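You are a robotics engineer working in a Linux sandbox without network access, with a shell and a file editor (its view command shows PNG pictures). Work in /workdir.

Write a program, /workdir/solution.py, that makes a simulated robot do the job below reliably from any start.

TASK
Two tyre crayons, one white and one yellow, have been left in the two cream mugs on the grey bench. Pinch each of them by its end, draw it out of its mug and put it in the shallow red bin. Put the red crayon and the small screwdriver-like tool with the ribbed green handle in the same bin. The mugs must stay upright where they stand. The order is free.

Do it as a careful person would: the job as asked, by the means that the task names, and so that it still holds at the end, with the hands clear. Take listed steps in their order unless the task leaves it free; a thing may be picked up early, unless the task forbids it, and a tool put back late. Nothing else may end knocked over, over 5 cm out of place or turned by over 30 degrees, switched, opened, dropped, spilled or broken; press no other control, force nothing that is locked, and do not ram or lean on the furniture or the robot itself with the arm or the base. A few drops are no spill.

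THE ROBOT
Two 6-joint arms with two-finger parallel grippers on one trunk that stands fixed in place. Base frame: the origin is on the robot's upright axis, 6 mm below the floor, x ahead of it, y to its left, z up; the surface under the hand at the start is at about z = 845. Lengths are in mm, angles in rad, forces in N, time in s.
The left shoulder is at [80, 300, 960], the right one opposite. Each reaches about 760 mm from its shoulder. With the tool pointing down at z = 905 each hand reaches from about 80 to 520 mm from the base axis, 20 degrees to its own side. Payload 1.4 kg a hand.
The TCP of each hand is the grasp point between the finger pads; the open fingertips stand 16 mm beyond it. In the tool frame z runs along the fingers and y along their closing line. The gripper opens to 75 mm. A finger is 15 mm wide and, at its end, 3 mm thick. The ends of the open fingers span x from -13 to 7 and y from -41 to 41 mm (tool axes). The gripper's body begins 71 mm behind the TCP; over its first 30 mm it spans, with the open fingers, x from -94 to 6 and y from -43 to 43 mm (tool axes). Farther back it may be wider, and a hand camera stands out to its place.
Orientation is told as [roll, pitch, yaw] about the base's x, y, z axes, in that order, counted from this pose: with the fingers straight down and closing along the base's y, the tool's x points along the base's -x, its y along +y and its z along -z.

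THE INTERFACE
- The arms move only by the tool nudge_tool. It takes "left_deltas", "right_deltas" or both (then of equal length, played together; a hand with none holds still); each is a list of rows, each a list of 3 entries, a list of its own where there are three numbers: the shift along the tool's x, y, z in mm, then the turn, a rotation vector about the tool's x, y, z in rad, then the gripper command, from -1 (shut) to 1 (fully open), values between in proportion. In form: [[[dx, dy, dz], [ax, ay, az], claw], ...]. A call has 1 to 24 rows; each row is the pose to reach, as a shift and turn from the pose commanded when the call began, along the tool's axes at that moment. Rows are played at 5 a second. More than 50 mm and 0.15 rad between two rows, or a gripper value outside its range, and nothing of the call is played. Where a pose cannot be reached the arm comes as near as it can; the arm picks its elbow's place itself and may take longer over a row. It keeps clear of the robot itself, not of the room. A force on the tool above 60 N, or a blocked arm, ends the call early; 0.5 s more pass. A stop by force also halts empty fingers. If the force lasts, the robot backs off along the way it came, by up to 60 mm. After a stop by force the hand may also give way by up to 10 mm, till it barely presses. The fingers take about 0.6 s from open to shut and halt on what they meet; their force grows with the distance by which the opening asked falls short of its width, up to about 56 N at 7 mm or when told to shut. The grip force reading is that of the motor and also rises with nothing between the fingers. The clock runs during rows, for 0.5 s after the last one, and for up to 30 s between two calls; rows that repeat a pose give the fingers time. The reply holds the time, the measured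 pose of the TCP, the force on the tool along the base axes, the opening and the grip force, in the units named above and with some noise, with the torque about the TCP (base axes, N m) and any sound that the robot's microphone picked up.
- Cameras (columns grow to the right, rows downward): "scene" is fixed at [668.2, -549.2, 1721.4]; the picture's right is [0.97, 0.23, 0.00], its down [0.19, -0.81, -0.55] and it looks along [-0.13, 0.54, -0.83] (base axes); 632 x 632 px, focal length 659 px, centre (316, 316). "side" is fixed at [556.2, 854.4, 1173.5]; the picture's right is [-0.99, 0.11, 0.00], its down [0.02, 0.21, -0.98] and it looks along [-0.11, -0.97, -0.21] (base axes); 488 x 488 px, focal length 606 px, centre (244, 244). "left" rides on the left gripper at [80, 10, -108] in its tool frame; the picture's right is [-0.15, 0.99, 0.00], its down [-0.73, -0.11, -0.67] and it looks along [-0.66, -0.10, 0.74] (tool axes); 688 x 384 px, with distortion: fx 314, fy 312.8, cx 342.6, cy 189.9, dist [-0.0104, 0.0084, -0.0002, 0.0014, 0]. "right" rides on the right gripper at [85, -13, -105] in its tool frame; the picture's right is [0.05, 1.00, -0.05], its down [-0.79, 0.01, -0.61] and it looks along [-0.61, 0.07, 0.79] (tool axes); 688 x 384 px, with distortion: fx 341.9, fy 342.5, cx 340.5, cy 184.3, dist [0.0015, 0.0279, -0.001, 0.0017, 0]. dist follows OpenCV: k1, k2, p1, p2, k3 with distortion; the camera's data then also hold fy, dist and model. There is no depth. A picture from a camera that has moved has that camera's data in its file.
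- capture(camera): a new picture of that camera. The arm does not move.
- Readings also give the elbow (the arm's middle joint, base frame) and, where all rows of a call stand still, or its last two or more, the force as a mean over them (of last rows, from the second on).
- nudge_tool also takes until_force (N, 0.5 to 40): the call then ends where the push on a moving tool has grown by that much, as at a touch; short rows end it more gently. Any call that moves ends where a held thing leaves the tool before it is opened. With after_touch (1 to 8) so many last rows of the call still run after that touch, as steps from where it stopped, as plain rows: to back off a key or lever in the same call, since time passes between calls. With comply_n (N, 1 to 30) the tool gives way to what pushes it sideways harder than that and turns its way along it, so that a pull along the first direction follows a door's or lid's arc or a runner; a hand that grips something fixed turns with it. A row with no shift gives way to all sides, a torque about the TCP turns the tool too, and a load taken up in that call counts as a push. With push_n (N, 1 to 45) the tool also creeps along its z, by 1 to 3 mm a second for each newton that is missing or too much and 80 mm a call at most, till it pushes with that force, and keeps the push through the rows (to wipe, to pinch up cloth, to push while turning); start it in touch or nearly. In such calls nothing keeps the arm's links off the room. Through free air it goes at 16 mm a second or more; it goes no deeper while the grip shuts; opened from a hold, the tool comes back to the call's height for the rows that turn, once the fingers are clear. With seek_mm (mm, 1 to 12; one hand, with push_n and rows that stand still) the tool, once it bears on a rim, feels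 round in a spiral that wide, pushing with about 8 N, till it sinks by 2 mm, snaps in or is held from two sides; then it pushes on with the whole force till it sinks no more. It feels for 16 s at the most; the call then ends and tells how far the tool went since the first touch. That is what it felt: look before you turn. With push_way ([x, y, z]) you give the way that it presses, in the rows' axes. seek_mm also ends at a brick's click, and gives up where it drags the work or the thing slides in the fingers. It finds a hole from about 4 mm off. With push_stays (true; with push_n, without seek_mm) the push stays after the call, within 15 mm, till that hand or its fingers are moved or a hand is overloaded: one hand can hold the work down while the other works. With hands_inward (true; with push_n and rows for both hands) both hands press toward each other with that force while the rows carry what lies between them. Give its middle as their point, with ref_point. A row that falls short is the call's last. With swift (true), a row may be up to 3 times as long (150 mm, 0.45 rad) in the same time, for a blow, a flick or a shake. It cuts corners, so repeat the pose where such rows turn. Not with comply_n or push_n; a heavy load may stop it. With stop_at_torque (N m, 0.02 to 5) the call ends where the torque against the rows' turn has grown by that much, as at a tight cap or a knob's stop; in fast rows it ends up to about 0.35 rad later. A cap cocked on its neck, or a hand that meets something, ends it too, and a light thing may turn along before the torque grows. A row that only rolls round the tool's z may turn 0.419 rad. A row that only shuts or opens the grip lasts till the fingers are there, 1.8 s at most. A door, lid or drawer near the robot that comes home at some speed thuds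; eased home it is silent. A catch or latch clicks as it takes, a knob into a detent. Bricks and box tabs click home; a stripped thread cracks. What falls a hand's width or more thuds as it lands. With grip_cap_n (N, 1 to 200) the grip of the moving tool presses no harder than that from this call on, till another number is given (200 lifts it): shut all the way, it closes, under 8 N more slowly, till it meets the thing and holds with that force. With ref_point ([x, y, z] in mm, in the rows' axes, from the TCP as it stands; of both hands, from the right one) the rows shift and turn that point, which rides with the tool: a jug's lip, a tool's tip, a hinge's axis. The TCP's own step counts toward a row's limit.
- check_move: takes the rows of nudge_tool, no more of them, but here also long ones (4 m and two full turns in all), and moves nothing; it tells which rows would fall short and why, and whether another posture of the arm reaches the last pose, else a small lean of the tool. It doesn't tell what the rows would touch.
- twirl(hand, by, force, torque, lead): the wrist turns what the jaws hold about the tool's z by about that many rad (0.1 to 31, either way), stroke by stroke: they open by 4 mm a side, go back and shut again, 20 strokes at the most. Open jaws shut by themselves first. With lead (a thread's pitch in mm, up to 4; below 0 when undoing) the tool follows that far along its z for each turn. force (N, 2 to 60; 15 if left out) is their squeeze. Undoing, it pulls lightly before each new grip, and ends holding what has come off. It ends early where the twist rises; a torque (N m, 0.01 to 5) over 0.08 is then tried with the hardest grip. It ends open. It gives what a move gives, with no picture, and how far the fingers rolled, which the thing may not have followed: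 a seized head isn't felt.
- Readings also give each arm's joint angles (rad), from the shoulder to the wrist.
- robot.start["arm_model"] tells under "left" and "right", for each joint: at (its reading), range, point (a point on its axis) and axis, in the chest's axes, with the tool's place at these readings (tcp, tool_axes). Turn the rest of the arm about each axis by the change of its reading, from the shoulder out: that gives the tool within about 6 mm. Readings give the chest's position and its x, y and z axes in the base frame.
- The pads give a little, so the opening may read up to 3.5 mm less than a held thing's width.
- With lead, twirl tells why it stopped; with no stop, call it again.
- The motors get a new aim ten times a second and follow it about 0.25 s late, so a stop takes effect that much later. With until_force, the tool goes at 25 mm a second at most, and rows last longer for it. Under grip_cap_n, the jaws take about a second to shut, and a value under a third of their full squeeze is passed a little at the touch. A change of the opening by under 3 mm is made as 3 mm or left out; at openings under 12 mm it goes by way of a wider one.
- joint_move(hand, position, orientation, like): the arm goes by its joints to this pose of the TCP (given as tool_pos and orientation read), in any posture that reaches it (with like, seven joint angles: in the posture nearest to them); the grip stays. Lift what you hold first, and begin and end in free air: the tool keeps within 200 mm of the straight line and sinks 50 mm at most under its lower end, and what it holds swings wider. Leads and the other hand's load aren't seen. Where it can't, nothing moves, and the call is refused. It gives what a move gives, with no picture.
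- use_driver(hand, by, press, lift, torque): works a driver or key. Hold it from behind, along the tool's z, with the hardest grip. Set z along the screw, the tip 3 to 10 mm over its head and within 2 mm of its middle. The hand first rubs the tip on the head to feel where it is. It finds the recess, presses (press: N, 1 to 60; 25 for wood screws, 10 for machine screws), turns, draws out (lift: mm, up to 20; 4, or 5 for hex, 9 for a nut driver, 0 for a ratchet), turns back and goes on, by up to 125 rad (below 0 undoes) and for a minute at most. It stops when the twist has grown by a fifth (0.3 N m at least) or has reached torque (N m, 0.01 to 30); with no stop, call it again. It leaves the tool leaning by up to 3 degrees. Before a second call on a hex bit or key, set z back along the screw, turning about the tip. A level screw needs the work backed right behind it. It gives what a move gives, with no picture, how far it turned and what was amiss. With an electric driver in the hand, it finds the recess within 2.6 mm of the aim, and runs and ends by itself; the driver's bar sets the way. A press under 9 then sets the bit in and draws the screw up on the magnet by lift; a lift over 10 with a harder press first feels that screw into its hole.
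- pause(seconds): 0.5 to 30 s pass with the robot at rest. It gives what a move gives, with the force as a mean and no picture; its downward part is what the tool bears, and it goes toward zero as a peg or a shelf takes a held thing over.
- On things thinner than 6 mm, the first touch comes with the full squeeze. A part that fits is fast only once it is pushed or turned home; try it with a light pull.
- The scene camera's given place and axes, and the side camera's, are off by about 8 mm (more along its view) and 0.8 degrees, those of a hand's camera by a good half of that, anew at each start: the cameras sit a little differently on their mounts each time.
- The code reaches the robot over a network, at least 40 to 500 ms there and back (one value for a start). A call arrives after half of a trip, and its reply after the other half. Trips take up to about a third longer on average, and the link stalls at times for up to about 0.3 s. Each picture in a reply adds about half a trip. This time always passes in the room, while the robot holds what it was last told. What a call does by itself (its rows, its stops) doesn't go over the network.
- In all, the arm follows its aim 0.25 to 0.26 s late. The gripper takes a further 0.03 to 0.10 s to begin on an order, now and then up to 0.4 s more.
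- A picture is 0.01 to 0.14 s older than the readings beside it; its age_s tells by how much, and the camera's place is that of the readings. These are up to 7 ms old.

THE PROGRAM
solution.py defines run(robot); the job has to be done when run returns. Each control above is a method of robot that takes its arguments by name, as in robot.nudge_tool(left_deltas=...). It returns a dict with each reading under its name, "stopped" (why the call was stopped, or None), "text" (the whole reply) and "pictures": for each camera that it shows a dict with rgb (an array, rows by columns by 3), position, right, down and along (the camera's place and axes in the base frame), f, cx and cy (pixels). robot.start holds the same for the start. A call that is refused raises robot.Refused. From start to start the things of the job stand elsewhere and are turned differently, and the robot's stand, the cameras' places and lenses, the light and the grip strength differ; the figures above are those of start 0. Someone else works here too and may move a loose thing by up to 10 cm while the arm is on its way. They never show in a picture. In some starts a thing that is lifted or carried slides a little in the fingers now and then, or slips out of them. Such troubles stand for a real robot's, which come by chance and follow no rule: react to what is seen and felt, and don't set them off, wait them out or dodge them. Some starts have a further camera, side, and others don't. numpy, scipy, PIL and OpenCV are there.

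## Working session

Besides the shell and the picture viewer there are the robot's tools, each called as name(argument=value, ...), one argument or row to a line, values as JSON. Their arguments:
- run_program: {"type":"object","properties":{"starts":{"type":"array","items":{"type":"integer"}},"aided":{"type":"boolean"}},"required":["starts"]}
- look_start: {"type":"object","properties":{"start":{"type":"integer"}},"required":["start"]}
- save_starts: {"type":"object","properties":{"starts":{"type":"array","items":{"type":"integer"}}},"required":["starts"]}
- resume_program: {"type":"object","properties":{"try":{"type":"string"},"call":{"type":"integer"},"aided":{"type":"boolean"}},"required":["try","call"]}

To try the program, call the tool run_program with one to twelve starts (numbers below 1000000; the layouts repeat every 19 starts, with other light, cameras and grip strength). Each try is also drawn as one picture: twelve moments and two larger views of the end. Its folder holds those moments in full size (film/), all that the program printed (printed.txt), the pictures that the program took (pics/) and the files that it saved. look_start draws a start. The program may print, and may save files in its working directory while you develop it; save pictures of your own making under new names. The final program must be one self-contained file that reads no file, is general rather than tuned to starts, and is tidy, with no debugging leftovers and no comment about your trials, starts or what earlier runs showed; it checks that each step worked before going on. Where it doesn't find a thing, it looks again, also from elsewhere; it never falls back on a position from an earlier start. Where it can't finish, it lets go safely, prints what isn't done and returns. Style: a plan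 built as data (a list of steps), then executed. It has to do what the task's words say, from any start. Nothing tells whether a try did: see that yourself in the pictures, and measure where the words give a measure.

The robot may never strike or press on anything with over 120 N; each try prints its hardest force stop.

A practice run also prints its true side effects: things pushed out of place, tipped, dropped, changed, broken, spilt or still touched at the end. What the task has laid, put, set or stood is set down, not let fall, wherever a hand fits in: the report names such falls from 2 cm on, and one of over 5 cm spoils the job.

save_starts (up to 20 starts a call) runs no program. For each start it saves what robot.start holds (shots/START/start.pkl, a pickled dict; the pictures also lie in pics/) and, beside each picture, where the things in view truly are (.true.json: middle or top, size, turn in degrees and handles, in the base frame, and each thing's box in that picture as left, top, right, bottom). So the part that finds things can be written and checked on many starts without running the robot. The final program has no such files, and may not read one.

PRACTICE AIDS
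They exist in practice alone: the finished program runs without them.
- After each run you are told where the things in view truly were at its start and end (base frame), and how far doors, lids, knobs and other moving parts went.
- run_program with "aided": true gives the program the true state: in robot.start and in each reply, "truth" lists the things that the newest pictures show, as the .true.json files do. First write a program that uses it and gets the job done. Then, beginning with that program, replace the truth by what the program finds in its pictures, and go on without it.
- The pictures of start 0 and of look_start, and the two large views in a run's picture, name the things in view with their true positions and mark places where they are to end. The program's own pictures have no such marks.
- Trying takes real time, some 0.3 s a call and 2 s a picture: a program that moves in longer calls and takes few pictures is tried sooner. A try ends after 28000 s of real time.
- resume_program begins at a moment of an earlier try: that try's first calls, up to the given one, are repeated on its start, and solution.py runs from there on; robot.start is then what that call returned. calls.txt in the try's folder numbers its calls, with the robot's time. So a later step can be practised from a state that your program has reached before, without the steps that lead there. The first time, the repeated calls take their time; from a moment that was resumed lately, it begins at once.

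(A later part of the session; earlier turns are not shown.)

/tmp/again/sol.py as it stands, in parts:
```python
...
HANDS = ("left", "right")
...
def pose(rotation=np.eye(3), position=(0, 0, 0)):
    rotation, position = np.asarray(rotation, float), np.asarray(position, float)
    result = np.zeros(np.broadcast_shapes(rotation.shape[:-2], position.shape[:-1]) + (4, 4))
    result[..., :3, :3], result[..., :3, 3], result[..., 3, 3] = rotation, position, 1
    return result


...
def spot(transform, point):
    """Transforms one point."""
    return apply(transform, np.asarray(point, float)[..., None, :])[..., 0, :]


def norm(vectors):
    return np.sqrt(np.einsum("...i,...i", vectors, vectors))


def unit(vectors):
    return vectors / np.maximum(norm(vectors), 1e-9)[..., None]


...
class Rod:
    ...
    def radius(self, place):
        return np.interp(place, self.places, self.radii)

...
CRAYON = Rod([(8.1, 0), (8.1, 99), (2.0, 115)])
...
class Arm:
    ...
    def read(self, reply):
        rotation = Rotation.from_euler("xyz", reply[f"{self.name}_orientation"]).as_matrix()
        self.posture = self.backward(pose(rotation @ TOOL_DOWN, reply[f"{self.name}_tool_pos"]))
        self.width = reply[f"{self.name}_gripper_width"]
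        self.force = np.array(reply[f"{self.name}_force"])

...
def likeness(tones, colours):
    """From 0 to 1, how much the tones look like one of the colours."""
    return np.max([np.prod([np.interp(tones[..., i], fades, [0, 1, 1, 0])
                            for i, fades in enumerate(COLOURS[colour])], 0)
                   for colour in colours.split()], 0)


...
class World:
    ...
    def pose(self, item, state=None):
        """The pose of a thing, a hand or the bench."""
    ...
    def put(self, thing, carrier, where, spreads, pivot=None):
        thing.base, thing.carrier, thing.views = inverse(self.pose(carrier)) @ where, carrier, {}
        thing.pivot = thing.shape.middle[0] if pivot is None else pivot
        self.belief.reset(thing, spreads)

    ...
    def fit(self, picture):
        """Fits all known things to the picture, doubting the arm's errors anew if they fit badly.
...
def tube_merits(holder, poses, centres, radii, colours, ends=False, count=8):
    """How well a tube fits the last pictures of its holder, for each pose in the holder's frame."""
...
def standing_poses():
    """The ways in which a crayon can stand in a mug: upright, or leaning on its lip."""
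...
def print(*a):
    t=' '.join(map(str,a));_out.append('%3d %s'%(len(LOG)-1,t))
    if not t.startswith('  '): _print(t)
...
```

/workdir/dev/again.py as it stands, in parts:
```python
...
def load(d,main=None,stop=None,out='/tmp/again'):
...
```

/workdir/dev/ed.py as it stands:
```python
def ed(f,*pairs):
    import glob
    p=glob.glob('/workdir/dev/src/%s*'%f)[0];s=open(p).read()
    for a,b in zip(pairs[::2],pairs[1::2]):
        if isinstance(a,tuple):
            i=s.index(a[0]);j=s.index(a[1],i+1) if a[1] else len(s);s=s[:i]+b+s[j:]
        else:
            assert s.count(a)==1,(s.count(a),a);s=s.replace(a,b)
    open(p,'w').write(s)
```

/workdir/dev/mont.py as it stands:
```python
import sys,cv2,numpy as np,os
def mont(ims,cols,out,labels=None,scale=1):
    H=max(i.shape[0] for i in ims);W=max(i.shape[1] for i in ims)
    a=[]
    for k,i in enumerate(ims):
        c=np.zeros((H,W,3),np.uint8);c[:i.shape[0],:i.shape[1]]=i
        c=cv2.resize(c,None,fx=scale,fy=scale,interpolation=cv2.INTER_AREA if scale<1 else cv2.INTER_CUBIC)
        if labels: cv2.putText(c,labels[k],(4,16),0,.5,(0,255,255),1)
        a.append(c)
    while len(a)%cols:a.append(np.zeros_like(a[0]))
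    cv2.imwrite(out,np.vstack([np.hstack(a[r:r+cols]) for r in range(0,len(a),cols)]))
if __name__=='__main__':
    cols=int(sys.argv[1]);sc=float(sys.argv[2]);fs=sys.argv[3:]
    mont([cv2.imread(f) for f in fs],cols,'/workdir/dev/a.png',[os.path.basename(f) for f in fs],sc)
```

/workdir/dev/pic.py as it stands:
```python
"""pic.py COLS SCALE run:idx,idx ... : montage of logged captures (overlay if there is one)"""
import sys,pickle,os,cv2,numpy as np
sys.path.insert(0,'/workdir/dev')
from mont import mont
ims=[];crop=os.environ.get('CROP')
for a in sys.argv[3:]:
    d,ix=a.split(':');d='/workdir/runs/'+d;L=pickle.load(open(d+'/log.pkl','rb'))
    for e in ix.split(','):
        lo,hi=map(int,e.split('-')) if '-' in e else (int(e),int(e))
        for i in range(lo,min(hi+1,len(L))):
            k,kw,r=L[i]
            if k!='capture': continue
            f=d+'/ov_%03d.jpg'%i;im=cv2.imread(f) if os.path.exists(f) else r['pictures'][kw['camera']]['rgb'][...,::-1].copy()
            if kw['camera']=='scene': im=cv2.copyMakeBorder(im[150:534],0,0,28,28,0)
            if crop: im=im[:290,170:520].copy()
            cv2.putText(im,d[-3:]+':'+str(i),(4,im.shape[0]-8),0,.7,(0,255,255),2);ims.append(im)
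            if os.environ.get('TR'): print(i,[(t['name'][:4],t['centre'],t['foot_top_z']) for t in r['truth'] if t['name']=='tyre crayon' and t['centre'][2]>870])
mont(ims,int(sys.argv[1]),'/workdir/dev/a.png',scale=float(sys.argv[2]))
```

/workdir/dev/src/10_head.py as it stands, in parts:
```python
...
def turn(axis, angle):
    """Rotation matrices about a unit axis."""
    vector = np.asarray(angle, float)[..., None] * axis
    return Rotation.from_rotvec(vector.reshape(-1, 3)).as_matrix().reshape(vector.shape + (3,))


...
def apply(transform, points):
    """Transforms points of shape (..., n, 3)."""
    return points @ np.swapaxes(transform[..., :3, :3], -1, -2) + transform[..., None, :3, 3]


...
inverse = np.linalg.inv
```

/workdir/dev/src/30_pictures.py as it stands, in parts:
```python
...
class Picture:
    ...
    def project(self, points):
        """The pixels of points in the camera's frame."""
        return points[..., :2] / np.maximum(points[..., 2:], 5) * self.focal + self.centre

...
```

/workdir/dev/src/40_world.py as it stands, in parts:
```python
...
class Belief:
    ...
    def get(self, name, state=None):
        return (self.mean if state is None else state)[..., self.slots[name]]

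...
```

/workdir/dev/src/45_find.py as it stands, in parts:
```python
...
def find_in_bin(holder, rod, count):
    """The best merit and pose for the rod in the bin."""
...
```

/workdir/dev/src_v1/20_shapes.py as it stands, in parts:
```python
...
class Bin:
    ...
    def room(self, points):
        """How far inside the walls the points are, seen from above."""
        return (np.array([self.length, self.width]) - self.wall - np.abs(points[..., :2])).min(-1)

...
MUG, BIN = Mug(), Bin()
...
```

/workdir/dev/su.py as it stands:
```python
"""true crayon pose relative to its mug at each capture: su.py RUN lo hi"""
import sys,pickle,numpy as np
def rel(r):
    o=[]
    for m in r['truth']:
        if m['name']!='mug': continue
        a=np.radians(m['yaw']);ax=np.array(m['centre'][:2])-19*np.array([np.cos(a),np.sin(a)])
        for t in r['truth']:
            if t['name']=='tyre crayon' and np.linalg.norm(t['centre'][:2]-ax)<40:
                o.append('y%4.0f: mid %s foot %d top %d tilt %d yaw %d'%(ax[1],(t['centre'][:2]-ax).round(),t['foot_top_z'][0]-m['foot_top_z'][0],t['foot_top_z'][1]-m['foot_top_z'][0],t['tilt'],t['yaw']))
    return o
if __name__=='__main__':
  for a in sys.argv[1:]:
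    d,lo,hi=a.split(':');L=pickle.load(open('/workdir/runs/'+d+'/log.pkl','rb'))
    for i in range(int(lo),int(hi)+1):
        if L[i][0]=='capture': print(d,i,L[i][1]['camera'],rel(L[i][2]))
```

```bash
cd /workdir && python3 dev/tr.py 016_start12 42 193 | grep -v "watch\|EST\|ASTRAY" | cut -c1-110; python3 dev/su.py 016_start12:58:62 016_start12:90:108 016_start12:158:170 | sed "s/, 'y-2.*//" | cut -c13-; CROP=1 python3 dev/pic.py 5 0.9 016_start12:55-62,86-108,128-135,154-170
```

```text
42 in mug white crayon merit 43 lean 32 foot r 24 4
42 pinch white crayon left cost 27 cover 0 tilt 69 bank -10 [113.96 -2.36 0.81 8.96 -0.23 0.08]
46 settle 0 [ 0.1 1 -1.7] [ 0.1 1 -1.7] [ 4 11 5 -11 -2 5]
49 settle 1 [2.5 0.2 4.6] [-0.5 -0.9 -0.6] [ 4 10 -6 -10 5 -0]
56 settle 4 [ 0.9 -1 2.1] [-0 -1.1 1.7] [-1 -2 2 -1 -1 -1]
62 settle 4 [-0.5 -2.4 1.9] [-0.3 -0.1 1.1] [ -4 -13 -1 -1 -6 -1]
64 stand_up: the left arm was stopped: stopped in row 2 (left hand): the held thing left the tool; the command
68 !!! mug moved [0 6 0]
74 in mug white crayon merit 43 lean 32 foot r 24 4
74 pinch white crayon left cost 28 cover 0 tilt 69 bank 8 [114 2.47 0.77 8.25 0.23 0.1 ]
79 settle 1 [ 0.7 -2.2 -2.6] [ 0.5 -0.5 0.7] [-6 11 5 -5 4 -1]
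82 settle 1 [3.1 1.2 3 ] [-0.7 0.4 0.1] [ -3 11 -4 -17 -5 -6]
87 settle 3 [ 1.4 -0.1 3.3] [-0.4 0.4 -0.1] [-2 9 -1 3 2 -1]
88 settle 0 [-0.5 0.7 0 ] [-0.5 0.7 0 ] [-2 9 -1 3 2 -1]
89 width 9.7 expected 13.5
90 !!! mug moved [ 1 -8 0]
100 settle 4 [-1 1.1 -2.8] [0.2 1.2 0.2] [-2 2 4 16 -9 3]
100 width 9.4
101 !!! mug moved [ 10 -11 0]
108 rediscovered right mug in left [668 191 892]
114 in mug white crayon merit 36 lean 30 foot r 20 4
114 pinch white crayon left cost 15 cover 0 tilt 58 bank -18 [109.82 -1.82 0.85 9.15 -0.24 0 ]
121 settle 3 [ 2.1 -0.9 -4.1] [ 0.9 -0.4 -2 ] [ 3 17 -4 3 7 -2]
124 settle 1 [ 1.8 -1 2.8] [-0.2 -0.5 1.2] [ 1 11 -4 -6 4 3]
129 settle 3 [ 1.4 -2.3 -1.2] [-0.7 -0.3 -0.1] [ -4 15 -8 -12 -2 0]
130 settle 0 [-0.8 -0.2 -0.1] [-0.8 -0.2 -0.1] [ -4 15 -8 -12 -2 0]
131 width 0.0 expected 16.2
132 stand_up: the fingers did not close on the white crayon
135 !!! mug moved [-9 -6 0]
141 in mug white crayon merit 37 lean 29 foot r 24 4
141 pinch white crayon left cost 16 cover 0 tilt 54 bank -17 [109.16 -1.44 0.98 10.3 -0.23 0 ]
146 settle 1 [2.1 1.4 3.1] [ 1.1 -1.1 0 ] [ 2 -13 -2 -4 2 4]
148 settle 0 [ 0.9 -0.2 -0.6] [ 0.9 -0.2 -0.6] [ 5 16 -11 2 3 5]
153 settle 3 [ 1.5 -0.4 3.3] [-0.3 -0 -0.8] [ 3 14 -2 -0 3 6]
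154 settle 0 [-0.3 -0.1 -1 ] [-0.3 -0.1 -1 ] [ 3 14 -2 -0 3 6]
155 width 18.1 expected 15.8
158 !!! mug moved [-1 -4 0]
163 settle 2 [-1.9 -1.3 -0.4] [ 0.9 -0.3 1.4] [-0 2 3 1 1 1]
163 width 5.7
164 !!! mug moved [-33 11 0]
171 rediscovered right mug in left [624 193 891]
177 in mug white crayon merit 54 lean 35 foot r 28 4
177 pinch white crayon left cost 19 cover 13 tilt 46 bank 0 [88 0 1.4 11.59 0 0 ]
182 settle 1 [-1.3 -0.2 4 ] [-0.2 0 -1.1] [ 1 -19 15 -15 -1 -3]
185 settle 1 [ 1.8 -0.4 -0.1] [ 0.4 0.2 -0.6] [ 2 -16 7 -12 1 -3]
192 settle 4 [ 2.2 -0.2 -2.4] [-0.4 0.3 0.9] [ 4 10 -4 -0 7 3]
193 !!! mug moved [ 3 -2 0]
90 left ['y 197: mid [-6. -5.] foot 5 top 114 tilt 65 yaw 161'
92 left ['y 197: mid [-8. -5.] foot 6 top 120 tilt 73 yaw 154'
101 left ['y 186: mid [-15.  -1.] foot 7 top 121 tilt 89 yaw 116'
103 left ['y 186: mid [-12.  -1.] foot 7 top 115 tilt 90 yaw 107'
106 scene ['y 186: mid [-5.  2.] foot 7 top 112 tilt 90 yaw 101'
108 left ['y 186: mid [-5.  2.] foot 7 top 112 tilt 90 yaw 101'
158 left ['y 176: mid [-9.  3.] foot 6 top 119 tilt 101 yaw 85'
164 left ['y 187: mid [ 4. -3.] foot 5 top 114 tilt 118 yaw -10'
166 left ['y 187: mid [ 5. -3.] foot 5 top 113 tilt 119 yaw -10'
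169 scene ['y 187: mid [ 5. -3.] foot 5 top 113 tilt 119 yaw -10'
```

View /workdir/dev/a.png

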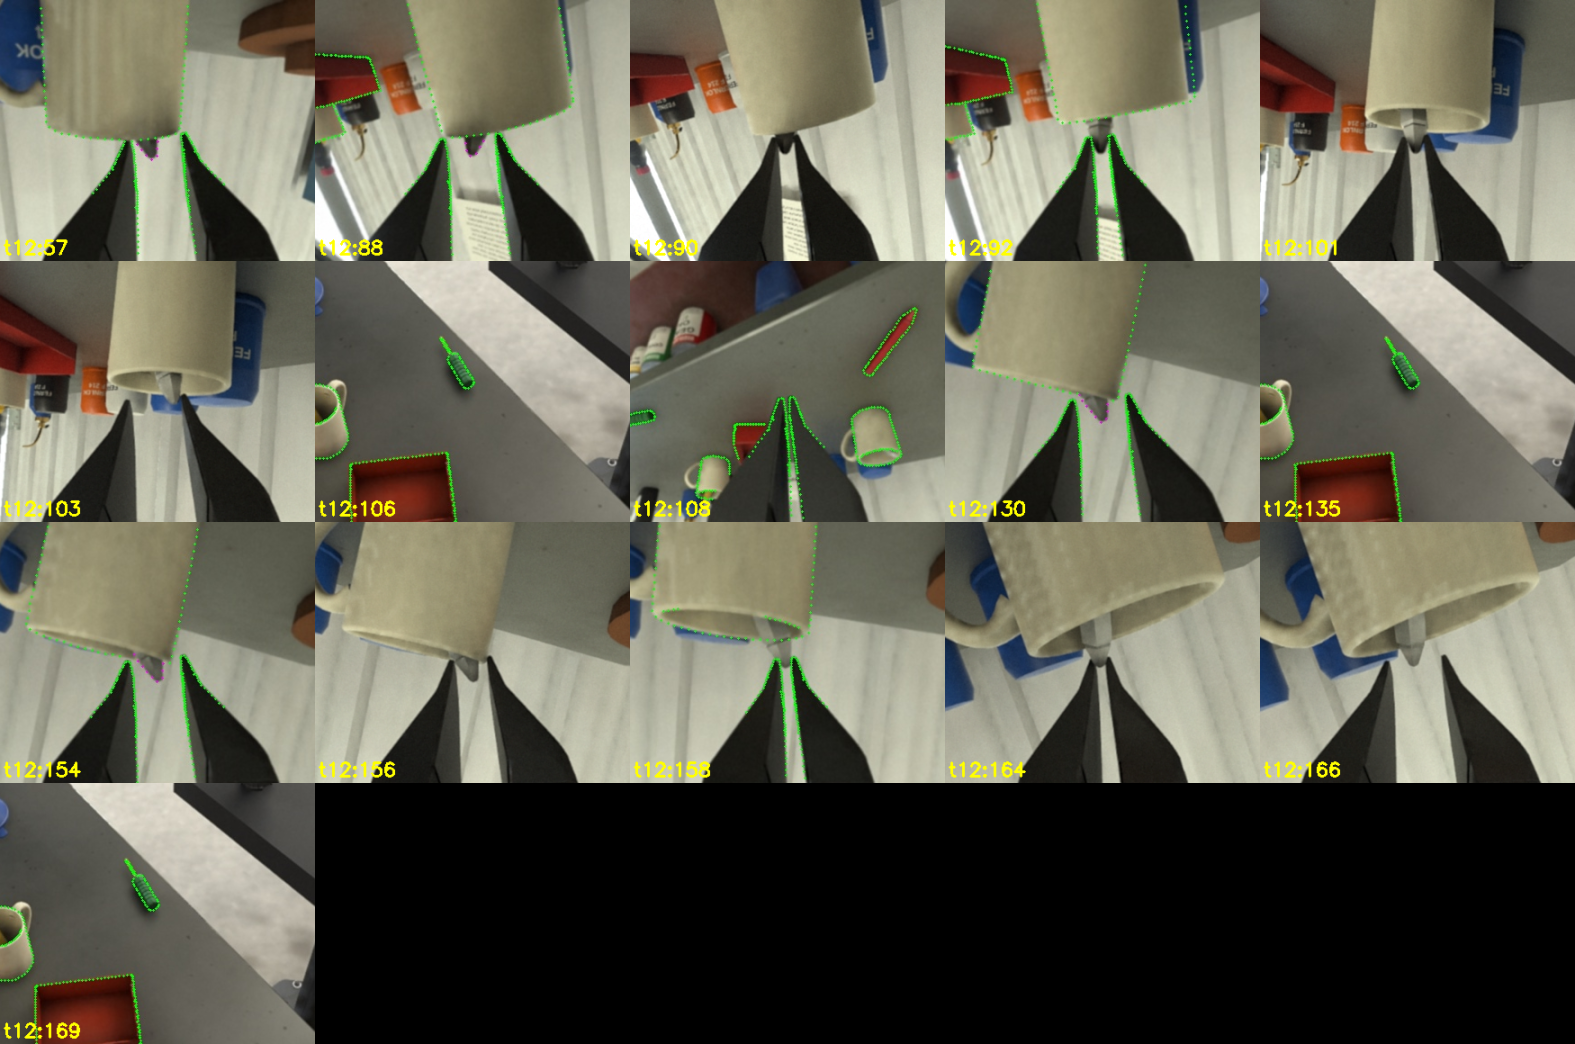

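```bash
cd /workdir && cat dev/replay.py | head -30; cat > dev/snap.py <<'EOF'
"""snap.py RUN...: replays runs with the present code; pickles the world before each find_in_mug / find_in_bin / choose_laying"""
import sys,types;sys.path.insert(0,'/workdir/dev')
from again import *
import again as A,numpy as np
from multiprocessing import Pool
class Pk(pickle.Pickler):
    def persistent_id(s,o):
        if isinstance(o,type) and o.__name__ in s.g and s.g[o.__name__] is o and o.__module__=='__main__': return o.__name__
        for n in('MUG','BIN','CRAYON','DRIVER'):
            if o is s.g[n]: return n
        if type(o).__name__ in('Rec','Played'): return 'None'
def unsnap(f,g):
    class U(pickle.Unpickler):
        def persistent_load(s,n): return g.get(n)
    return U(open(f,'rb')).load()
def one(d):
    g=load(d,out='/tmp/again_'+d);g['_print']=lambda *a:None
    def dump(kind,*a):
        P=g['P'];p=Pk(open('/tmp/snap/%s_%s_%03d.pkl'%(kind,d,P.i),'wb'));p.g=g
        tr=[L[2].get('truth',[]) for L in P.L[:P.i+1] if L[0]=='capture'][-4:]
        p.dump((g['W'],a,tr))
    def wrap(name,kind,cond=lambda:True):
        f=g[name]
        def h(*a):
            if cond(): dump(kind,*a)
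            return f(*a)
        g[name]=h
    wrap('find_in_mug','mug',lambda:sys._getframe(2).f_code.co_name=='search_mug');wrap('find_in_bin','bin');wrap('choose_laying','lay')
    try: g['run'](g['P'])
    except (KeyboardInterrupt,IndexError): pass
    return d,g['P'].i,len(g['P'].L)
if __name__=='__main__':
    os.makedirs('/tmp/snap',exist_ok=True)
    print(Pool(2).map(one,[os.path.basename(d) for a in sys.argv[1:] for d in sorted(glob.glob('/workdir/runs/'+a+'*'))],1))
EOF
df -h /tmp | tail -1; time python3 dev/snap.py 016; du -sh /tmp/snap; ls /tmp/snap | tr '\n' ' '
```

```text
import sys,pickle,glob,json,time,os
os.environ['OMP_NUM_THREADS']=os.environ['OPENBLAS_NUM_THREADS']='1'
sys.path.insert(0,'/workdir/dev')
from mont import mont
src=''.join(open(f).read() for f in sorted(glob.glob('/workdir/dev/src/*.py')))
open('/tmp/sol_%d.py'%os.getpid(),'w').write(src)
exec(compile(src,'/tmp/sol_%d.py'%os.getpid(),'exec'))
cv2.setNumThreads(1)
np.set_printoptions(precision=2,suppress=True,linewidth=190)
SETS=[d for d in sorted(glob.glob('/workdir/runs/00[789]_*'),key=lambda d:d[-2:]) if d[-11:] not in('008_start20','008_start27')]
class Fake:
    def __init__(s,d):
        s.L=pickle.load(open(d+'/log.pkl','rb'));s.start=s.L[0][2];s.shots=[];last=s.start
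        for k,kw,r in s.L[1:]:
            if k=='capture': s.shots.append((kw['camera'],r,last))
            else: last=r
        s.arms={h:Arm(s,h) for h in HANDS};s.w=World(s,s.arms)
    def capture(s,camera): return s.cur
    def look(s,i): return s.w.fit(s.take(i))
    def take(s,i):
        c,s.cur,last=s.shots[i]
        for a in s.arms.values(): a.read(last)
        return s.w.capture(c)
    def truth(s):
        seen={}
        for r in [s.start]+[x[1] for x in s.shots[:3]]:
            for t in r['truth']:
                if not any(k[0]==t['name'] and norm(np.array(k[1])-t['centre'])<8 for k in seen): seen[(t['name'],tuple(t['centre']))]=t
        return true_poses(seen.values())
def true_poses(tr):
/dev/vda        252G  4.5G   77G   6% /
[('016_start12', 398, 399), ('016_start19', 246, 247), ('016_start21', 326, 327), ('016_start27', 280, 281), ('016_start28', 256, 257), ('016_start3', 372, 373)]
11G	/tmp/snap
bin_016_start12_223.pkl bin_016_start12_313.pkl bin_016_start12_358.pkl bin_016_start12_398.pkl bin_016_start19_092.pkl bin_016_start19_182.pkl bin_016_start19_212.pkl bin_016_start19_246.pkl bin_016_start21_130.pkl bin_016_start21_250.pkl bin_016_start21_285.pkl bin_016_start21_326.pkl bin_016_start27_129.pkl bin_016_start27_209.pkl bin_016_start27_243.pkl bin_016_start27_280.pkl bin_016_start28_081.pkl bin_016_start28_172.pkl bin_016_start28_204.pkl bin_016_start28_256.pkl bin_016_start3_159.pkl bin_016_start3_290.pkl bin_016_start3_329.pkl bin_016_start3_372.pkl lay_016_start12_197.pkl lay_016_start12_292.pkl lay_016_start12_342.pkl lay_016_start12_371.pkl lay_016_start19_065.pkl lay_016_start19_161.pkl lay_016_start19_195.pkl lay_016_start19_222.pkl lay_016_start21_102.pkl lay_016_start21_221.pkl lay_016_start21_260.pkl lay_016_start21_303.pkl lay_016_start27_098.pkl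 lay_016_start27_186.pkl lay_016_start27_220.pkl lay_016_start27_254.pkl lay_016_start28_064.pkl lay_016_start28_111.pkl lay_016_start28_130.pkl lay_016_start28_186.pkl lay_016_start28_218.pkl lay_016_start28_225.pkl lay_016_start28_233.pkl lay_016_start28_238.pkl lay_016_start3_141.pkl lay_016_start3_265.pkl lay_016_start3_304.pkl lay_016_start3_349.pkl mug_016_start12_042.pkl mug_016_start12_074.pkl mug_016_start12_114.pkl mug_016_start12_141.pkl mug_016_start12_177.pkl mug_016_start12_230.pkl mug_016_start12_272.pkl mug_016_start19_042.pkl mug_016_start19_099.pkl mug_016_start19_139.pkl mug_016_start21_042.pkl mug_016_start21_077.pkl mug_016_start21_137.pkl mug_016_start21_171.pkl mug_016_start21_206.pkl mug_016_start27_042.pkl mug_016_start27_077.pkl mug_016_start27_136.pkl mug_016_start27_169.pkl mug_016_start28_042.pkl mug_016_start28_088.pkl mug_016_start28_141.pkl mug_016_start28_149.pkl mug_016_start3_042.pkl mug_016_start3_075.pkl mug_016_start3_119.pkl mug_016_start3_166.pkl mug_016_start3_195.pkl mug_016_start3_239.pkl 
real	3m16.568s
user	6m3.861s
sys	0m7.936s
```

```bash
cd /workdir && python3 dev/tr.py 016_start28 42 70 | grep -v "EST\|ASTRAY" | cut -c1-130;  python3 dev/tr.py 016_start28 105 132 | grep -v "watch\|EST\|ASTRAY" | cut -c1-110; python3 dev/tr.py 016_start28 213 256 | grep -v "EST\|ASTRAY" | cut -c1-130; python3 dev/pic.py 3 0.75 016_start28:44-48,120-129,216-237
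```

```text
42 in mug white crayon merit 63 lean 35 foot r 28 4
42 pinch white crayon left cost 22 cover 12 tilt 44 bank -2 [88.07 -0.01 1.35 11.93 0 0 ]
44 watch white crayon {red bin: 0.92, left mu: 0.86, right m: 0.93, green t: 0.67, white c: 0.94} [ 0.1 -0 0.1]
46 watch white crayon {red bin: 0.96, left mu: 0.79, right m: 0.92, green t: 0.65, white c: 0.85} [-0.7 0.6 -0.2]
46 settle 0 [ 0.3 -0.7 -0.3] [ 0.3 -0.7 -0.3] [ 2 12 4 -6 10 2]
48 !!! mug moved [ 4 -1 0]
48 watch white crayon {red bin: 0.98, left mu: 0.76, right m: 0.87, green t: 0.71, white c: 0.69} [ 2.9 -0.5 -0.2]
53 settle 4 [-1.1 -1.6 -3.7] [0.7 1.2 2.5] [ 2 -10 -10 0 2 0]
55 watch white crayon {red bin: 0.98, left mu: 0.8, right m: 0.78, green t: 0.9, white c: 0.58} [ 4.9 -2.2 -0.2]
56 settle 1 [ 2.4 -2.1 -0.8] [ 0.3 -0.5 -0.2] [-4 11 1 -2 -2 3]
57 watch white crayon {red bin: 0.98, left mu: 0.82, right m: 0.79, green t: 0.85, white c: 0.0} [ 5 -2.8 -0.2]
62 settle 4 [ 0.4 -1.1 -0 ] [0.2 0.2 1.6] [-1 -2 -5 1 14 -2]
63 width 16.1 expected 16.2
64 laying cost 10 swing 0 fall 5 [ 5.72 -29.86 3.12 0.05 -0.1 0.29 0 ]
67 !!! mug moved [ 2 -3 0]
67 watch red bin {red bin: 0.79, green t: 0.9} [-0 -1.7 -0.1]
67 HELD true-est [-5 8 6]
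67 held 0.9607843137254902 [ 1.27 0.1 -0.08 -0 -0 -0 ] 16.0
69 watch red bin {red bin: 0.74, green t: 0.9} [ 0.7 -1.1 -0 ]
69 settle 0 [2 1.2 0.3] [2 1.2 0.3] [-3 10 5 -7 -9 -1]
105 settle 4 [0.1 0.1 1.6] [-0.6 -0.5 0.4] [ 3 -5 3 -1 4 4]
109 settle 3 [-0.7 -0.5 0.6] [-0.6 -0 -0.7] [ 3 -5 5 5 -0 4]
110 width 15.6 expected 16.2
111 laying cost 29 swing 46 fall 9 [-6.14 16.03 -0.01 0.21 -0.98 0.17 0.06]
113 HELD true-est [-5 8 6]
113 held 1.0 [ 0.29 0.04 0.18 0 0.01 -0.01] 15.6
119 settle 4 [ 0.1 -1 5.5] [ 0.2 -1.4 -2 ] [ 0 -10 -5 3 -7 2]
126 settle 4 [ 1.7 -0.7 3.6] [ 0.6 -0.1 -2.6] [ -3 -10 8 -12 2 -4]
129 lay: the right arm was stopped: stopped in row 10 (right hand): the held thing left the tool; the commande
130 laying cost 29 swing 46 fall 9 [-6.39 15.93 0 0.21 -0.97 0.18 0 ]
132 lay: the yellow crayon is not in the fingers
216 settle 4 [ 2 1.3 -1.5] [0.4 0.2 1.2] [ 7 1 -4 -16 2 2]
217 width 14.6 expected 16.2
218 laying cost 13 swing 0 fall 1 [ 9.38 -9.89 -0.1 -0.02 0 0.09 0.8 ]
220 watch red bin {red bin: 0.74, right m: 1.0, green t: 0.0, yellow : 0.51, white c: 0.0} [1.9 2.8 0 ]
220 HELD true-est [-2 9 4]
220 held 0.96875 [ 0.74 0.11 0.07 0 -0.02 -0 ] 14.6
222 watch red bin {red bin: 0.85, right m: 0.96, green t: 0.0, yellow : 0.46, white c: 0.0} [1.1 2.6 0.1]
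222 settle 0 [0.7 2.1 0.6] [0.7 2.1 0.6] [ 8 16 -9 -3 -7 6]
224 watch red bin {red bin: 0.86, right m: 0.92, green t: 0.48, yellow : 0.0, white c: 0.0} [2.2 2.9 0.2]
224 settle 0 [ 0.4 1.7 -17.8] [ 0.4 1.7 -17.8] [ 6 23 41 -42 -20 -3]
224 lay: the left hand does not get down to the red bin
225 laying cost 13 swing 0 fall 1 [ 8.43 -9.47 -0.08 -0.02 -0.02 0.19 0.09]
227 watch red bin {red bin: 0.82, right m: 1.0, green t: 0.0, yellow : 0.46, white c: 0.0} [0.1 0.3 0 ]
227 HELD true-est [-3 9 6]
227 held 0.9354838709677419 [-0.04 0.06 1.39 -0 -0.01 -0 ] 14.4
229 watch red bin {red bin: 0.82, right m: 1.0, green t: 0.52, yellow : 0.0, white c: 0.0} [-0.6 -1 0 ]
229 settle 0 [0.1 1.1 0.6] [0.1 1.1 0.6] [ 6 8 1 -9 -8 1]
231 watch red bin {red bin: 0.95, right m: 0.96, green t: 0.46, yellow : 0.0, white c: 0.0} [-1.5 -3 0 ]
232 settle 1 [ -3.4 -1.7 -16.9] [ -2.9 -0.5 -16.4] [ 1 58 29 -33 -19 -3]
232 lay: the left hand does not get down to the red bin
233 laying cost 14 swing 0 fall 2 [ 8.66 -9.65 -0.08 -0.02 -0 0.12 2.21]
235 watch red bin {red bin: 0.94, right m: 1.0, green t: 0.0, yellow : 0.5, white c: 0.0} [-1 -0.2 0 ]
235 HELD true-est [-3 9 3]
235 held 0.96875 [ 0.39 0.1 -0.13 0 -0.02 -0 ] 14.4
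237 watch red bin {white c: 0.7, yellow : 0.76, green t: 0.0, right m: 1.0, red bin: 0.0} [-2.1 0.8 0 ]
237 lay: the red bin is not to be seen where it was
238 laying cost 13 swing 0 fall 1 [ 8.43 -9.51 -0.08 -0.01 -0.01 0.07 0.02]
240 watch red bin {red bin: 0.62, right m: 0.68, green t: 0.0, yellow : 0.0, white c: 1.0} [ 2 -1 0]
240 HELD true-est [-2 13 17]
240 held 0.967741935483871 [0.08 0.08 1.78 0 0.01 0 ] 14.3
242 watch red bin {red bin: 0.54, right m: 1.0, green t: 0.72, yellow : 0.0, white c: 0.0} [ 2 -5.6 0 ]
244 settle 2 [ 2.7 -4.3 -0.8] [-0.7 -1.1 1.8] [ 1 -2 9 -13 2 -1]
246 watch red bin {red bin: 0.58, right m: 1.0, green t: 0.77, yellow : 0.0, white c: 0.0} [ 2.1 -7.2 0 ]
247 settle 1 [ 3 -0.7 -6.9] [ 2.8 -0.6 -6.5] [ -2 32 16 -42 -19 -7]
256 in bin red crayon merit 40 [ 4 -16 11]
```

View /workdir/dev/a.png

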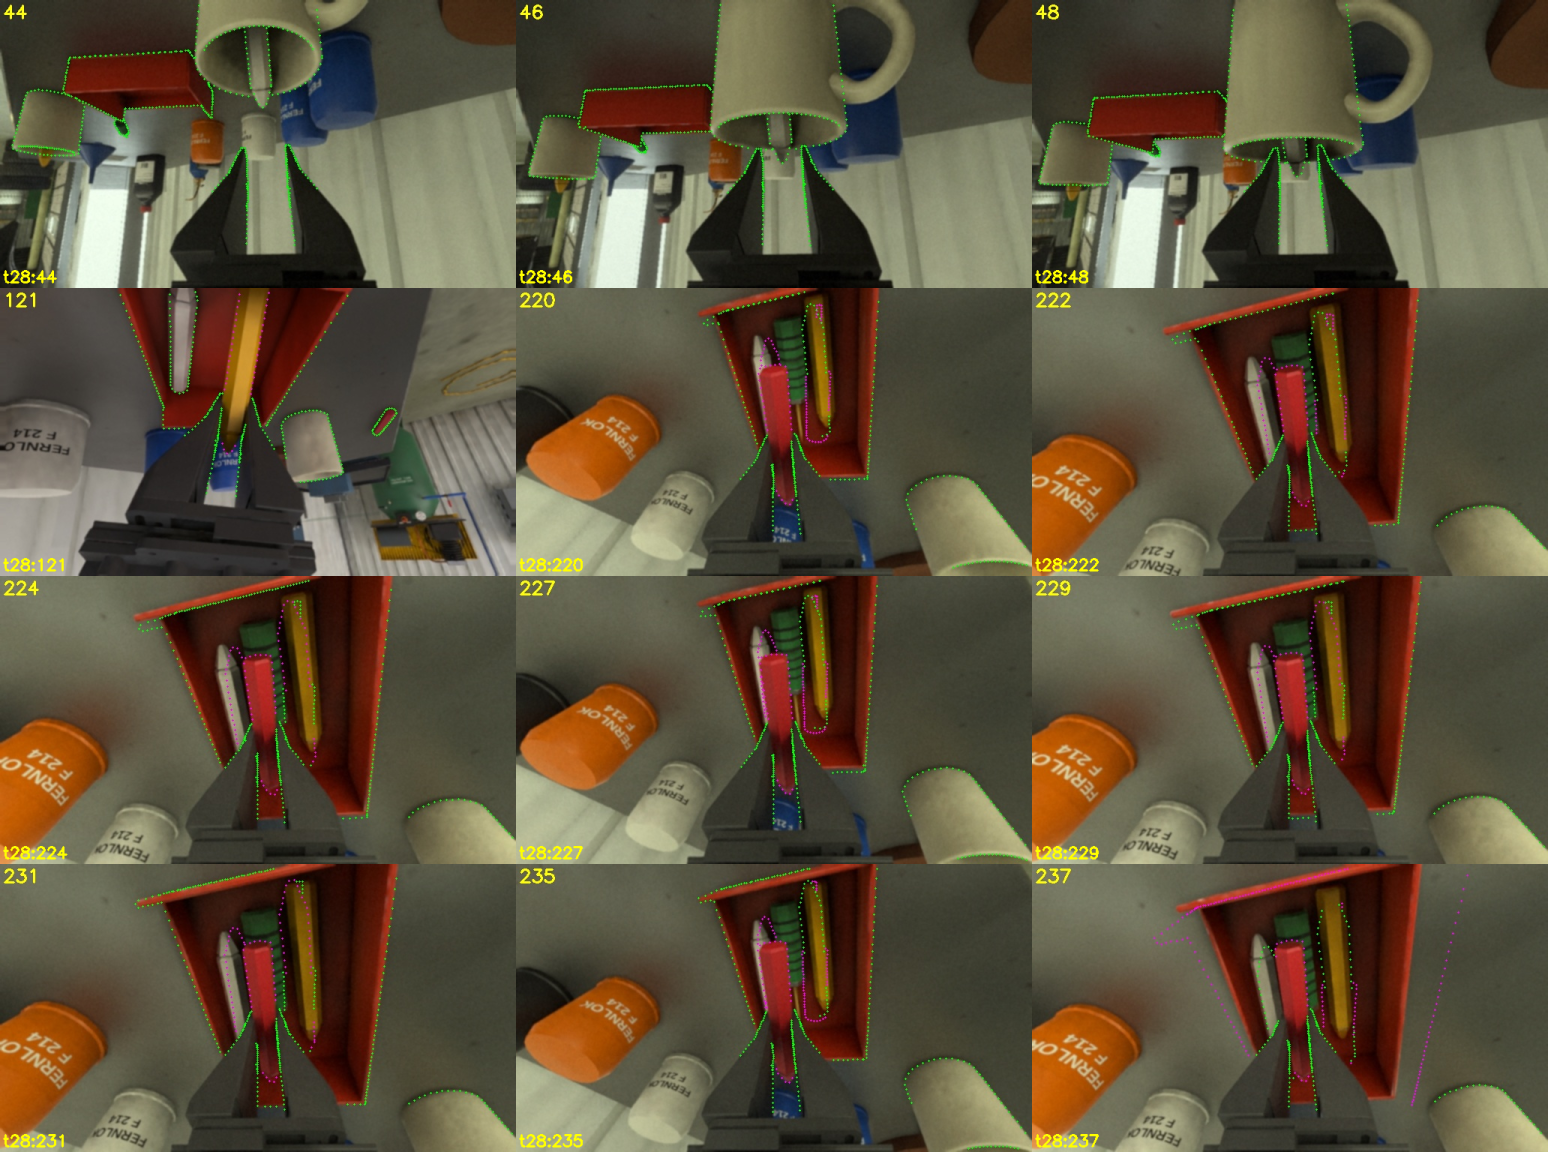

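```bash
cd /workdir && cat > /tmp/e.py <<'EOF'
import sys;sys.path.insert(0,'/workdir/dev')
from ed import ed
ed('30',
'''        best = (merit * np.exp''','''        if colours.split()[0] in VIVID:
            merit = merit * (1 - np.roll(likeness(tones, colours.split()[0]), -6, axis=1))
        best = (merit * np.exp''',
'np.arange(-reach - 2, reach + 2.1, 0.5)','np.arange(-reach - 2, reach + 3.1, 0.5)',
'ANY = (-9, -8, 8, 9)\n','ANY = (-9, -8, 8, 9)\nVIVID = ("red", "green", "yellow")\n')
ed('40','if thing.carrier not in HANDS]','if thing.carrier in (None, *self.mugs)]')
EOF
python3 /tmp/e.py; cat > dev/base.py <<'EOF'
import sys,pickle,glob,json,time,os
os.environ['OMP_NUM_THREADS']=os.environ['OPENBLAS_NUM_THREADS']='1'
sys.path.insert(0,'/workdir/dev')
from mont import mont
from snap import unsnap
src=''.join(open(f).read() for f in sorted(glob.glob('/workdir/dev/src/*.py')))
open('/tmp/sol.py','w').write(src)
exec(compile(src,'/tmp/sol.py','exec'))
cv2.setNumThreads(1)
np.set_printoptions(precision=2,suppress=True,linewidth=190)
from multiprocessing import Pool
def ld(f): return unsnap(f,globals())
def snaps(k): return sorted(glob.glob('/tmp/snap/%s*.pkl'%k))
def true_in_mug(w,mug,tr):
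    for T in tr[::-1]:
        for m in T:
            if m['name']!='mug': continue
            a=np.radians(m['yaw']);ax=np.array(m['centre'][:2])-19*np.array([np.cos(a),np.sin(a)])
            if norm(ax-w.pose(mug)[:2,3])>40: continue
            for t in T:
                if t['name']=='tyre crayon' and norm(t['centre'][:2]-ax)<40: return t['centre'][:2]-ax,t['yaw'],t['foot_top_z'][1]-m['foot_top_z'][0]
EOF
cat > dev/m1.py <<'EOF'
from base import *
import copy
def one(f):
    w,(mug,rod),tr=ld(f);t=true_in_mug(w,mug,tr)
    if t is None: return
    poses, places = standing_poses(), np.array([50, 58, 66, 74, 80, 86, 91, 96, 101, 105, 109, 113])
    M=tube_merits(mug, poses, places[:, None] * X, CRAYON.radius(places), rod.colours, True)
    off=np.cross(poses[:,:3,3],unit(poses[:,:3,0]*[1,1,0]))[:,2]
    def err(): return norm((spot(w.pose(rod),57.5*X)-w.pose(mug)[:3,3])[:2]-t[0])
    o=[];pics=list(mug.views);b=copy.deepcopy((w.belief.mean,w.belief.covariance))
    for k,sp in ((0,.03),(0,.08),(.05,.03),(.15,.03),(.05,.06)):
        w.belief.mean,w.belief.covariance=copy.deepcopy(b)
        w.put(rod,mug,w.pose(mug)@poses[(M-k*off**2).argmax()],[.7,1.2,1.2,0,sp,sp],CRAYON.body);o.append(err())
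        for p in pics: w.fit(p)
        o.append(err())
    print(f[-15:-4],rod.name[0],t[2],'off %.1f'%np.cross(np.r_[t[0],0],[np.cos(t[1]/57.3),np.sin(t[1]/57.3),0])[2],np.round(o,1),flush=True)
    return o
if __name__=='__main__':
    R=np.array([r for r in Pool(2).map(one,snaps('mug'),1) if r]);print(np.sqrt((R**2).mean(0)),R.max(0))
EOF
python3 dev/m1.py
```

```text
start12_074 w 113.0 off -0.9 [2.6 1.9 2.6 1.9 2.6 1.9 2.6 1.9 2.6 1.9]
start12_042 w 113.0 off 1.3 [2.8 1.7 2.8 1.4 2.8 1.7 2.8 1.7 2.8 1.5]
start12_114 w 112.0 off -4.8 [5.9 3.7 5.9 2.9 5.9 3.7 5.9 3.7 5.9 3.2]
start12_141 w 111.0 off -2.5 [9.  7.7 9.  8.9 6.1 3.9 5.6 3.4 6.1 4. ]
start12_177 w 113.0 off 1.9 [2.  1.1 2.  1.2 2.  1.1 2.  1.1 2.  1.1]
start12_230 y 113.0 off -0.2 [5.5 2.9 5.5 2.5 2.9 2.6 2.9 2.6 2.9 2.5]
start12_272 y 122.0 off 5.0 [0.4 2.6 0.4 2.8 0.4 2.6 0.4 2.6 0.4 2.7]
start19_099 y 113.0 off 2.5 [7.6 6.8 7.6 4.7 5.1 4.  5.1 4.  5.1 3.5]
start19_042 w 122.0 off 2.5 [1.4 1.8 1.4 2.  1.4 1.8 1.4 1.8 1.4 1.9]
start19_139 y 122.0 off 5.5 [1.4 2.2 1.4 2.6 1.4 2.2 1.4 2.2 1.4 2.6]
start21_042 w 121.0 off -1.1 [5.4 1.7 5.4 1.7 5.3 1.8 5.3 1.8 5.3 1.7]
start21_077 w 122.0 off -9.1 [0.6 0.8 0.6 0.8 0.6 0.8 0.6 0.8 0.6 0.8]
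start21_137 y 121.0 off 1.8 [4.4 2.5 4.4 1.  2.4 0.9 2.4 0.9 2.4 0.8]
start21_171 y 116.0 off 2.9 [0.8 1.5 0.8 1.9 0.8 1.5 0.8 1.5 0.8 1.8]
start21_206 y 122.0 off 2.6 [0.5 1.1 0.5 1.2 0.5 1.1 0.5 1.1 0.5 1.1]
start27_042 w 121.0 off 4.1 [5.4 1.9 5.4 1.4 5.4 1.9 2.5 1.4 5.4 1.5]
start27_077 w 122.0 off -6.2 [0.7 0.2 0.7 0.1 0.7 0.2 0.7 0.2 0.7 0.1]
start27_136 y 122.0 off -5.3 [2.6 1.4 2.6 1.1 2.6 1.4 2.6 1.4 2.6 1. ]
start27_169 y 122.0 off -4.2 [0.8 0.6 0.8 0.7 0.8 0.6 0.8 0.6 0.8 0.7]
start28_042 w 113.0 off 1.4 [1.2 0.8 1.2 0.9 1.2 0.8 1.2 0.8 1.2 0.9]
start28_088 y 122.0 off 4.7 [1.2 1.3 1.2 1.6 1.2 1.3 1.2 1.3 1.2 1.6]
_start3_042 w 113.0 off -0.3 [1.9 1.  1.9 0.9 1.9 1.  1.9 1.  1.9 0.8]
_start3_075 w 113.0 off -3.2 [0.9 1.4 0.9 1.5 0.9 1.4 0.9 1.4 0.9 1.5]
_start3_119 w 122.0 off 3.3 [0.5 0.3 0.5 0.2 0.5 0.3 0.5 0.3 0.5 0.2]
_start3_166 y 113.0 off 3.2 [0.5 0.2 0.5 0.2 0.5 0.2 0.5 0.2 0.5 0.2]
_start3_195 y 114.0 off 5.8 [0.4 0.4 0.4 0.5 0.4 0.4 2.9 0.3 0.4 0.4]
_start3_239 y 122.0 off -8.5 [1.7 0.7 1.7 0.9 1.7 0.7 1.7 0.7 1.7 0.8]
[3.47 2.55 3.47 2.46 2.81 1.87 2.67 1.83 2.81 1.81] [8.98 7.73 8.98 8.94 6.08 3.99 5.93 3.99 6.08 3.97]
```

```bash
cd /workdir && cat > dev/m2.py <<'EOF'
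from base import *
def one(f):
    w,a,tr=ld(f);T=tr[-1];b=[t for t in T if t['name']=='parts bin'][0];B=inverse(pose(turn(Z,np.radians(b['yaw'])),b['centre']))
    ins={tuple(t['centre']):t for T in tr for t in T if t['name'] in('tyre crayon','valve core driver') and BIN.room(spot(B,t['centre']))>0 and T in tr[-3:]}.values()
    o='';order=['white crayon','yellow crayon','green tool','red crayon']
    for i,n in enumerate(order):
        rod=w.rods[n];t0=time.process_time();m,P=find_in_bin(w.bin,rod,3);c=spot(P,rod.shape.length/2*X)
        if i<len(ins):
            t=min([t for t in ins if (t['name'][0]=='v')==(i==2)],key=lambda t:norm((spot(B,t['centre'])-c)[:2]))
            o+=' | %s %3.0f d%3.0f a%4.0f z%2.0f'%(n[0],m,norm((spot(B,t['centre'])-c)[:2]),(np.degrees(np.arctan2(P[1,0],P[0,0]))-t['yaw']+b['yaw']+180)%360-180,t['centre'][2]-b['foot_top_z'][0])
        else: o+=' | (%s %3.0f)'%(n[0],m)
    return f[-15:-4]+o+' %.1fs'%(time.process_time()-t0)
if __name__=='__main__': print('\n'.join(Pool(2).map(one,snaps('bin'),1)))
EOF
python3 dev/m2.py
```

```text
multiprocessing.pool.RemoteTraceback: 
"""
Traceback (most recent call last):
  File "/workdir/dev/m2.py", line 9, in one
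    t=min([t for t in ins if (t['name'][0]=='v')==(i==2)],key=lambda t:norm((spot(B,t['centre'])-c)[:2]))
ValueError: min() iterable argument is empty
"""

The above exception was the direct cause of the following exception:

Traceback (most recent call last):
  File "/workdir/dev/m2.py", line 13, in <module>
    if __name__=='__main__': print('\n'.join(Pool(2).map(one,snaps('bin'),1)))
                                             ~~~~~~~~~~~^^^^^^^^^^^^^^^^^^^^
ValueError: min() iterable argument is empty
```

```bash
cd /workdir && sed -i "s/ins={tuple(t\['centre'\]):t for T in tr for t in T if \(.*\) and T in tr\[-3:\]}.values()/ins=[t for t in T if \1]/" dev/m2.py && python3 dev/m2.py
```

```text
start12_223 | w  39 d  1 a   1 z10 | (y  -9) | (g -11) | (r  19) 0.3s
start12_313 | w  30 d  1 a  -2 z10 | y  28 d  8 a 179 z10 | (g  20) | (r  20) 0.3s
start12_358 | w  39 d  1 a   1 z10 | y  29 d  1 a-179 z10 | g  24 d 64 a  -1 z13 | (r  18) 0.3s
start12_398 | w  14 d  1 a  -1 z10 | y  14 d  1 a   0 z10 | g   8 d 67 a   9 z13 | r  14 d  3 a  -0 z10 0.1s
start19_092 | w  25 d  8 a-178 z11 | (y  -4) | (g  -4) | (r  21) 0.3s
start19_182 | w  14 d 38 a 164 z11 | y  19 d 17 a  -5 z20 | (g  19) | (r  14) 0.3s
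start19_212 | w  19 d  3 a   0 z11 | y  24 d  5 a   3 z11 | g  19 d 56 a-170 z28 | (r  17) 0.3s
start19_246 | w   9 d 39 a -41 z19 | y   8 d  7 a   0 z11 | g  18 d 20 a-131 z18 | r   8 d  4 a   1 z19 0.3s
start21_130 | w  30 d  9 a 174 z10 | (y  -5) | (g  -4) | (r  19) 0.3s
start21_250 | w  36 d  4 a  -1 z10 | y  25 d  5 a  -1 z10 | (g  13) | (r  21) 0.3s
start21_285 | w  30 d  4 a  -2 z10 | y  22 d  5 a   1 z10 | g  16 d 10 a 178 z13 | (r  20) 0.3s
start21_326 | w  28 d  7 a 178 z10 | y  23 d  6 a   0 z10 | g  18 d 11 a 172 z13 | r  43 d  8 a   3 z10 0.3s
start27_129 | w  39 d  3 a   0 z10 | (y  -6) | (g  -6) | (r  21) 0.3s
start27_209 | w  30 d  3 a  -1 z10 | y  29 d  5 a -13 z19 | (g  32) | (r  17) 0.3s
start27_243 | w  25 d  3 a   2 z10 | y  28 d  2 a 174 z19 | g  32 d 51 a   9 z13 | (r  18) 0.3s
start27_280 | w  19 d  1 a  -2 z10 | y  35 d  5 a 174 z19 | g  27 d 45 a  23 z13 | r  24 d 14 a  -4 z10 0.3s
start28_081 | w  41 d  2 a  -1 z10 | (y -13) | (g -14) | (r  16) 0.3s
start28_172 | w  39 d  0 a  -1 z10 | y  26 d  1 a-180 z10 | (g  21) | (r  32) 0.3s
start28_204 | w  39 d  2 a   1 z10 | y  24 d  0 a-177 z10 | g  27 d 22 a 176 z13 | (r  32) 0.3s
start28_256 | w  29 d  2 a  -1 z10 | y  22 d  2 a-177 z10 | g  26 d 13 a  14 z13 | r  40 d  5 a   0 z10 0.3s
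_start3_159 | w  44 d  3 a  -1 z11 | (y  -9) | (g -10) | (r  23) 0.3s
_start3_290 | w  41 d  4 a   0 z11 | y  28 d  1 a   1 z11 | (g  23) | (r  25) 0.3s
_start3_329 | w  37 d  2 a   0 z11 | y  25 d  0 a   3 z11 | g  33 d  8 a   2 z19 | (r  22) 0.3s
_start3_372 | w  28 d  5 a   0 z11 | y  11 d 10 a 176 z11 | g  31 d  4 a   2 z19 | r  43 d  4 a   5 z18 0.3s
```

```bash
cd /workdir && cat > /tmp/v.py <<'EOF'
import sys;sys.path.insert(0,'/workdir/dev')
from base import *
ims=[]
for n in ('12_398','19_246','21_326','27_280','28_256','3_372'):
    w,a,tr=ld('/tmp/snap/bin_016_start%s.pkl'%n)
    for p,pl in list(w.bin.views.items())[-3:]:
        u=p.project(apply(pl,np.vstack(BIN.parts)));c=(u.min(0)+u.max(0))/2;r=np.ptp(u,axis=0).max()/2+3;k=130/r
        im=cv2.warpAffine(np.clip(p.rgb[...,::-1],0,255).astype(np.uint8),np.array([[k,0,130-k*c[0]],[0,k,130-k*c[1]]]),(260,260),flags=cv2.INTER_CUBIC);cv2.putText(im,n+p.camera,(2,14),0,.5,(0,255,255));ims.append(im)
mont(ims,6,'/workdir/dev/a.png',scale=1)
EOF
python3 /tmp/v.py
```

```text
(no output)
```

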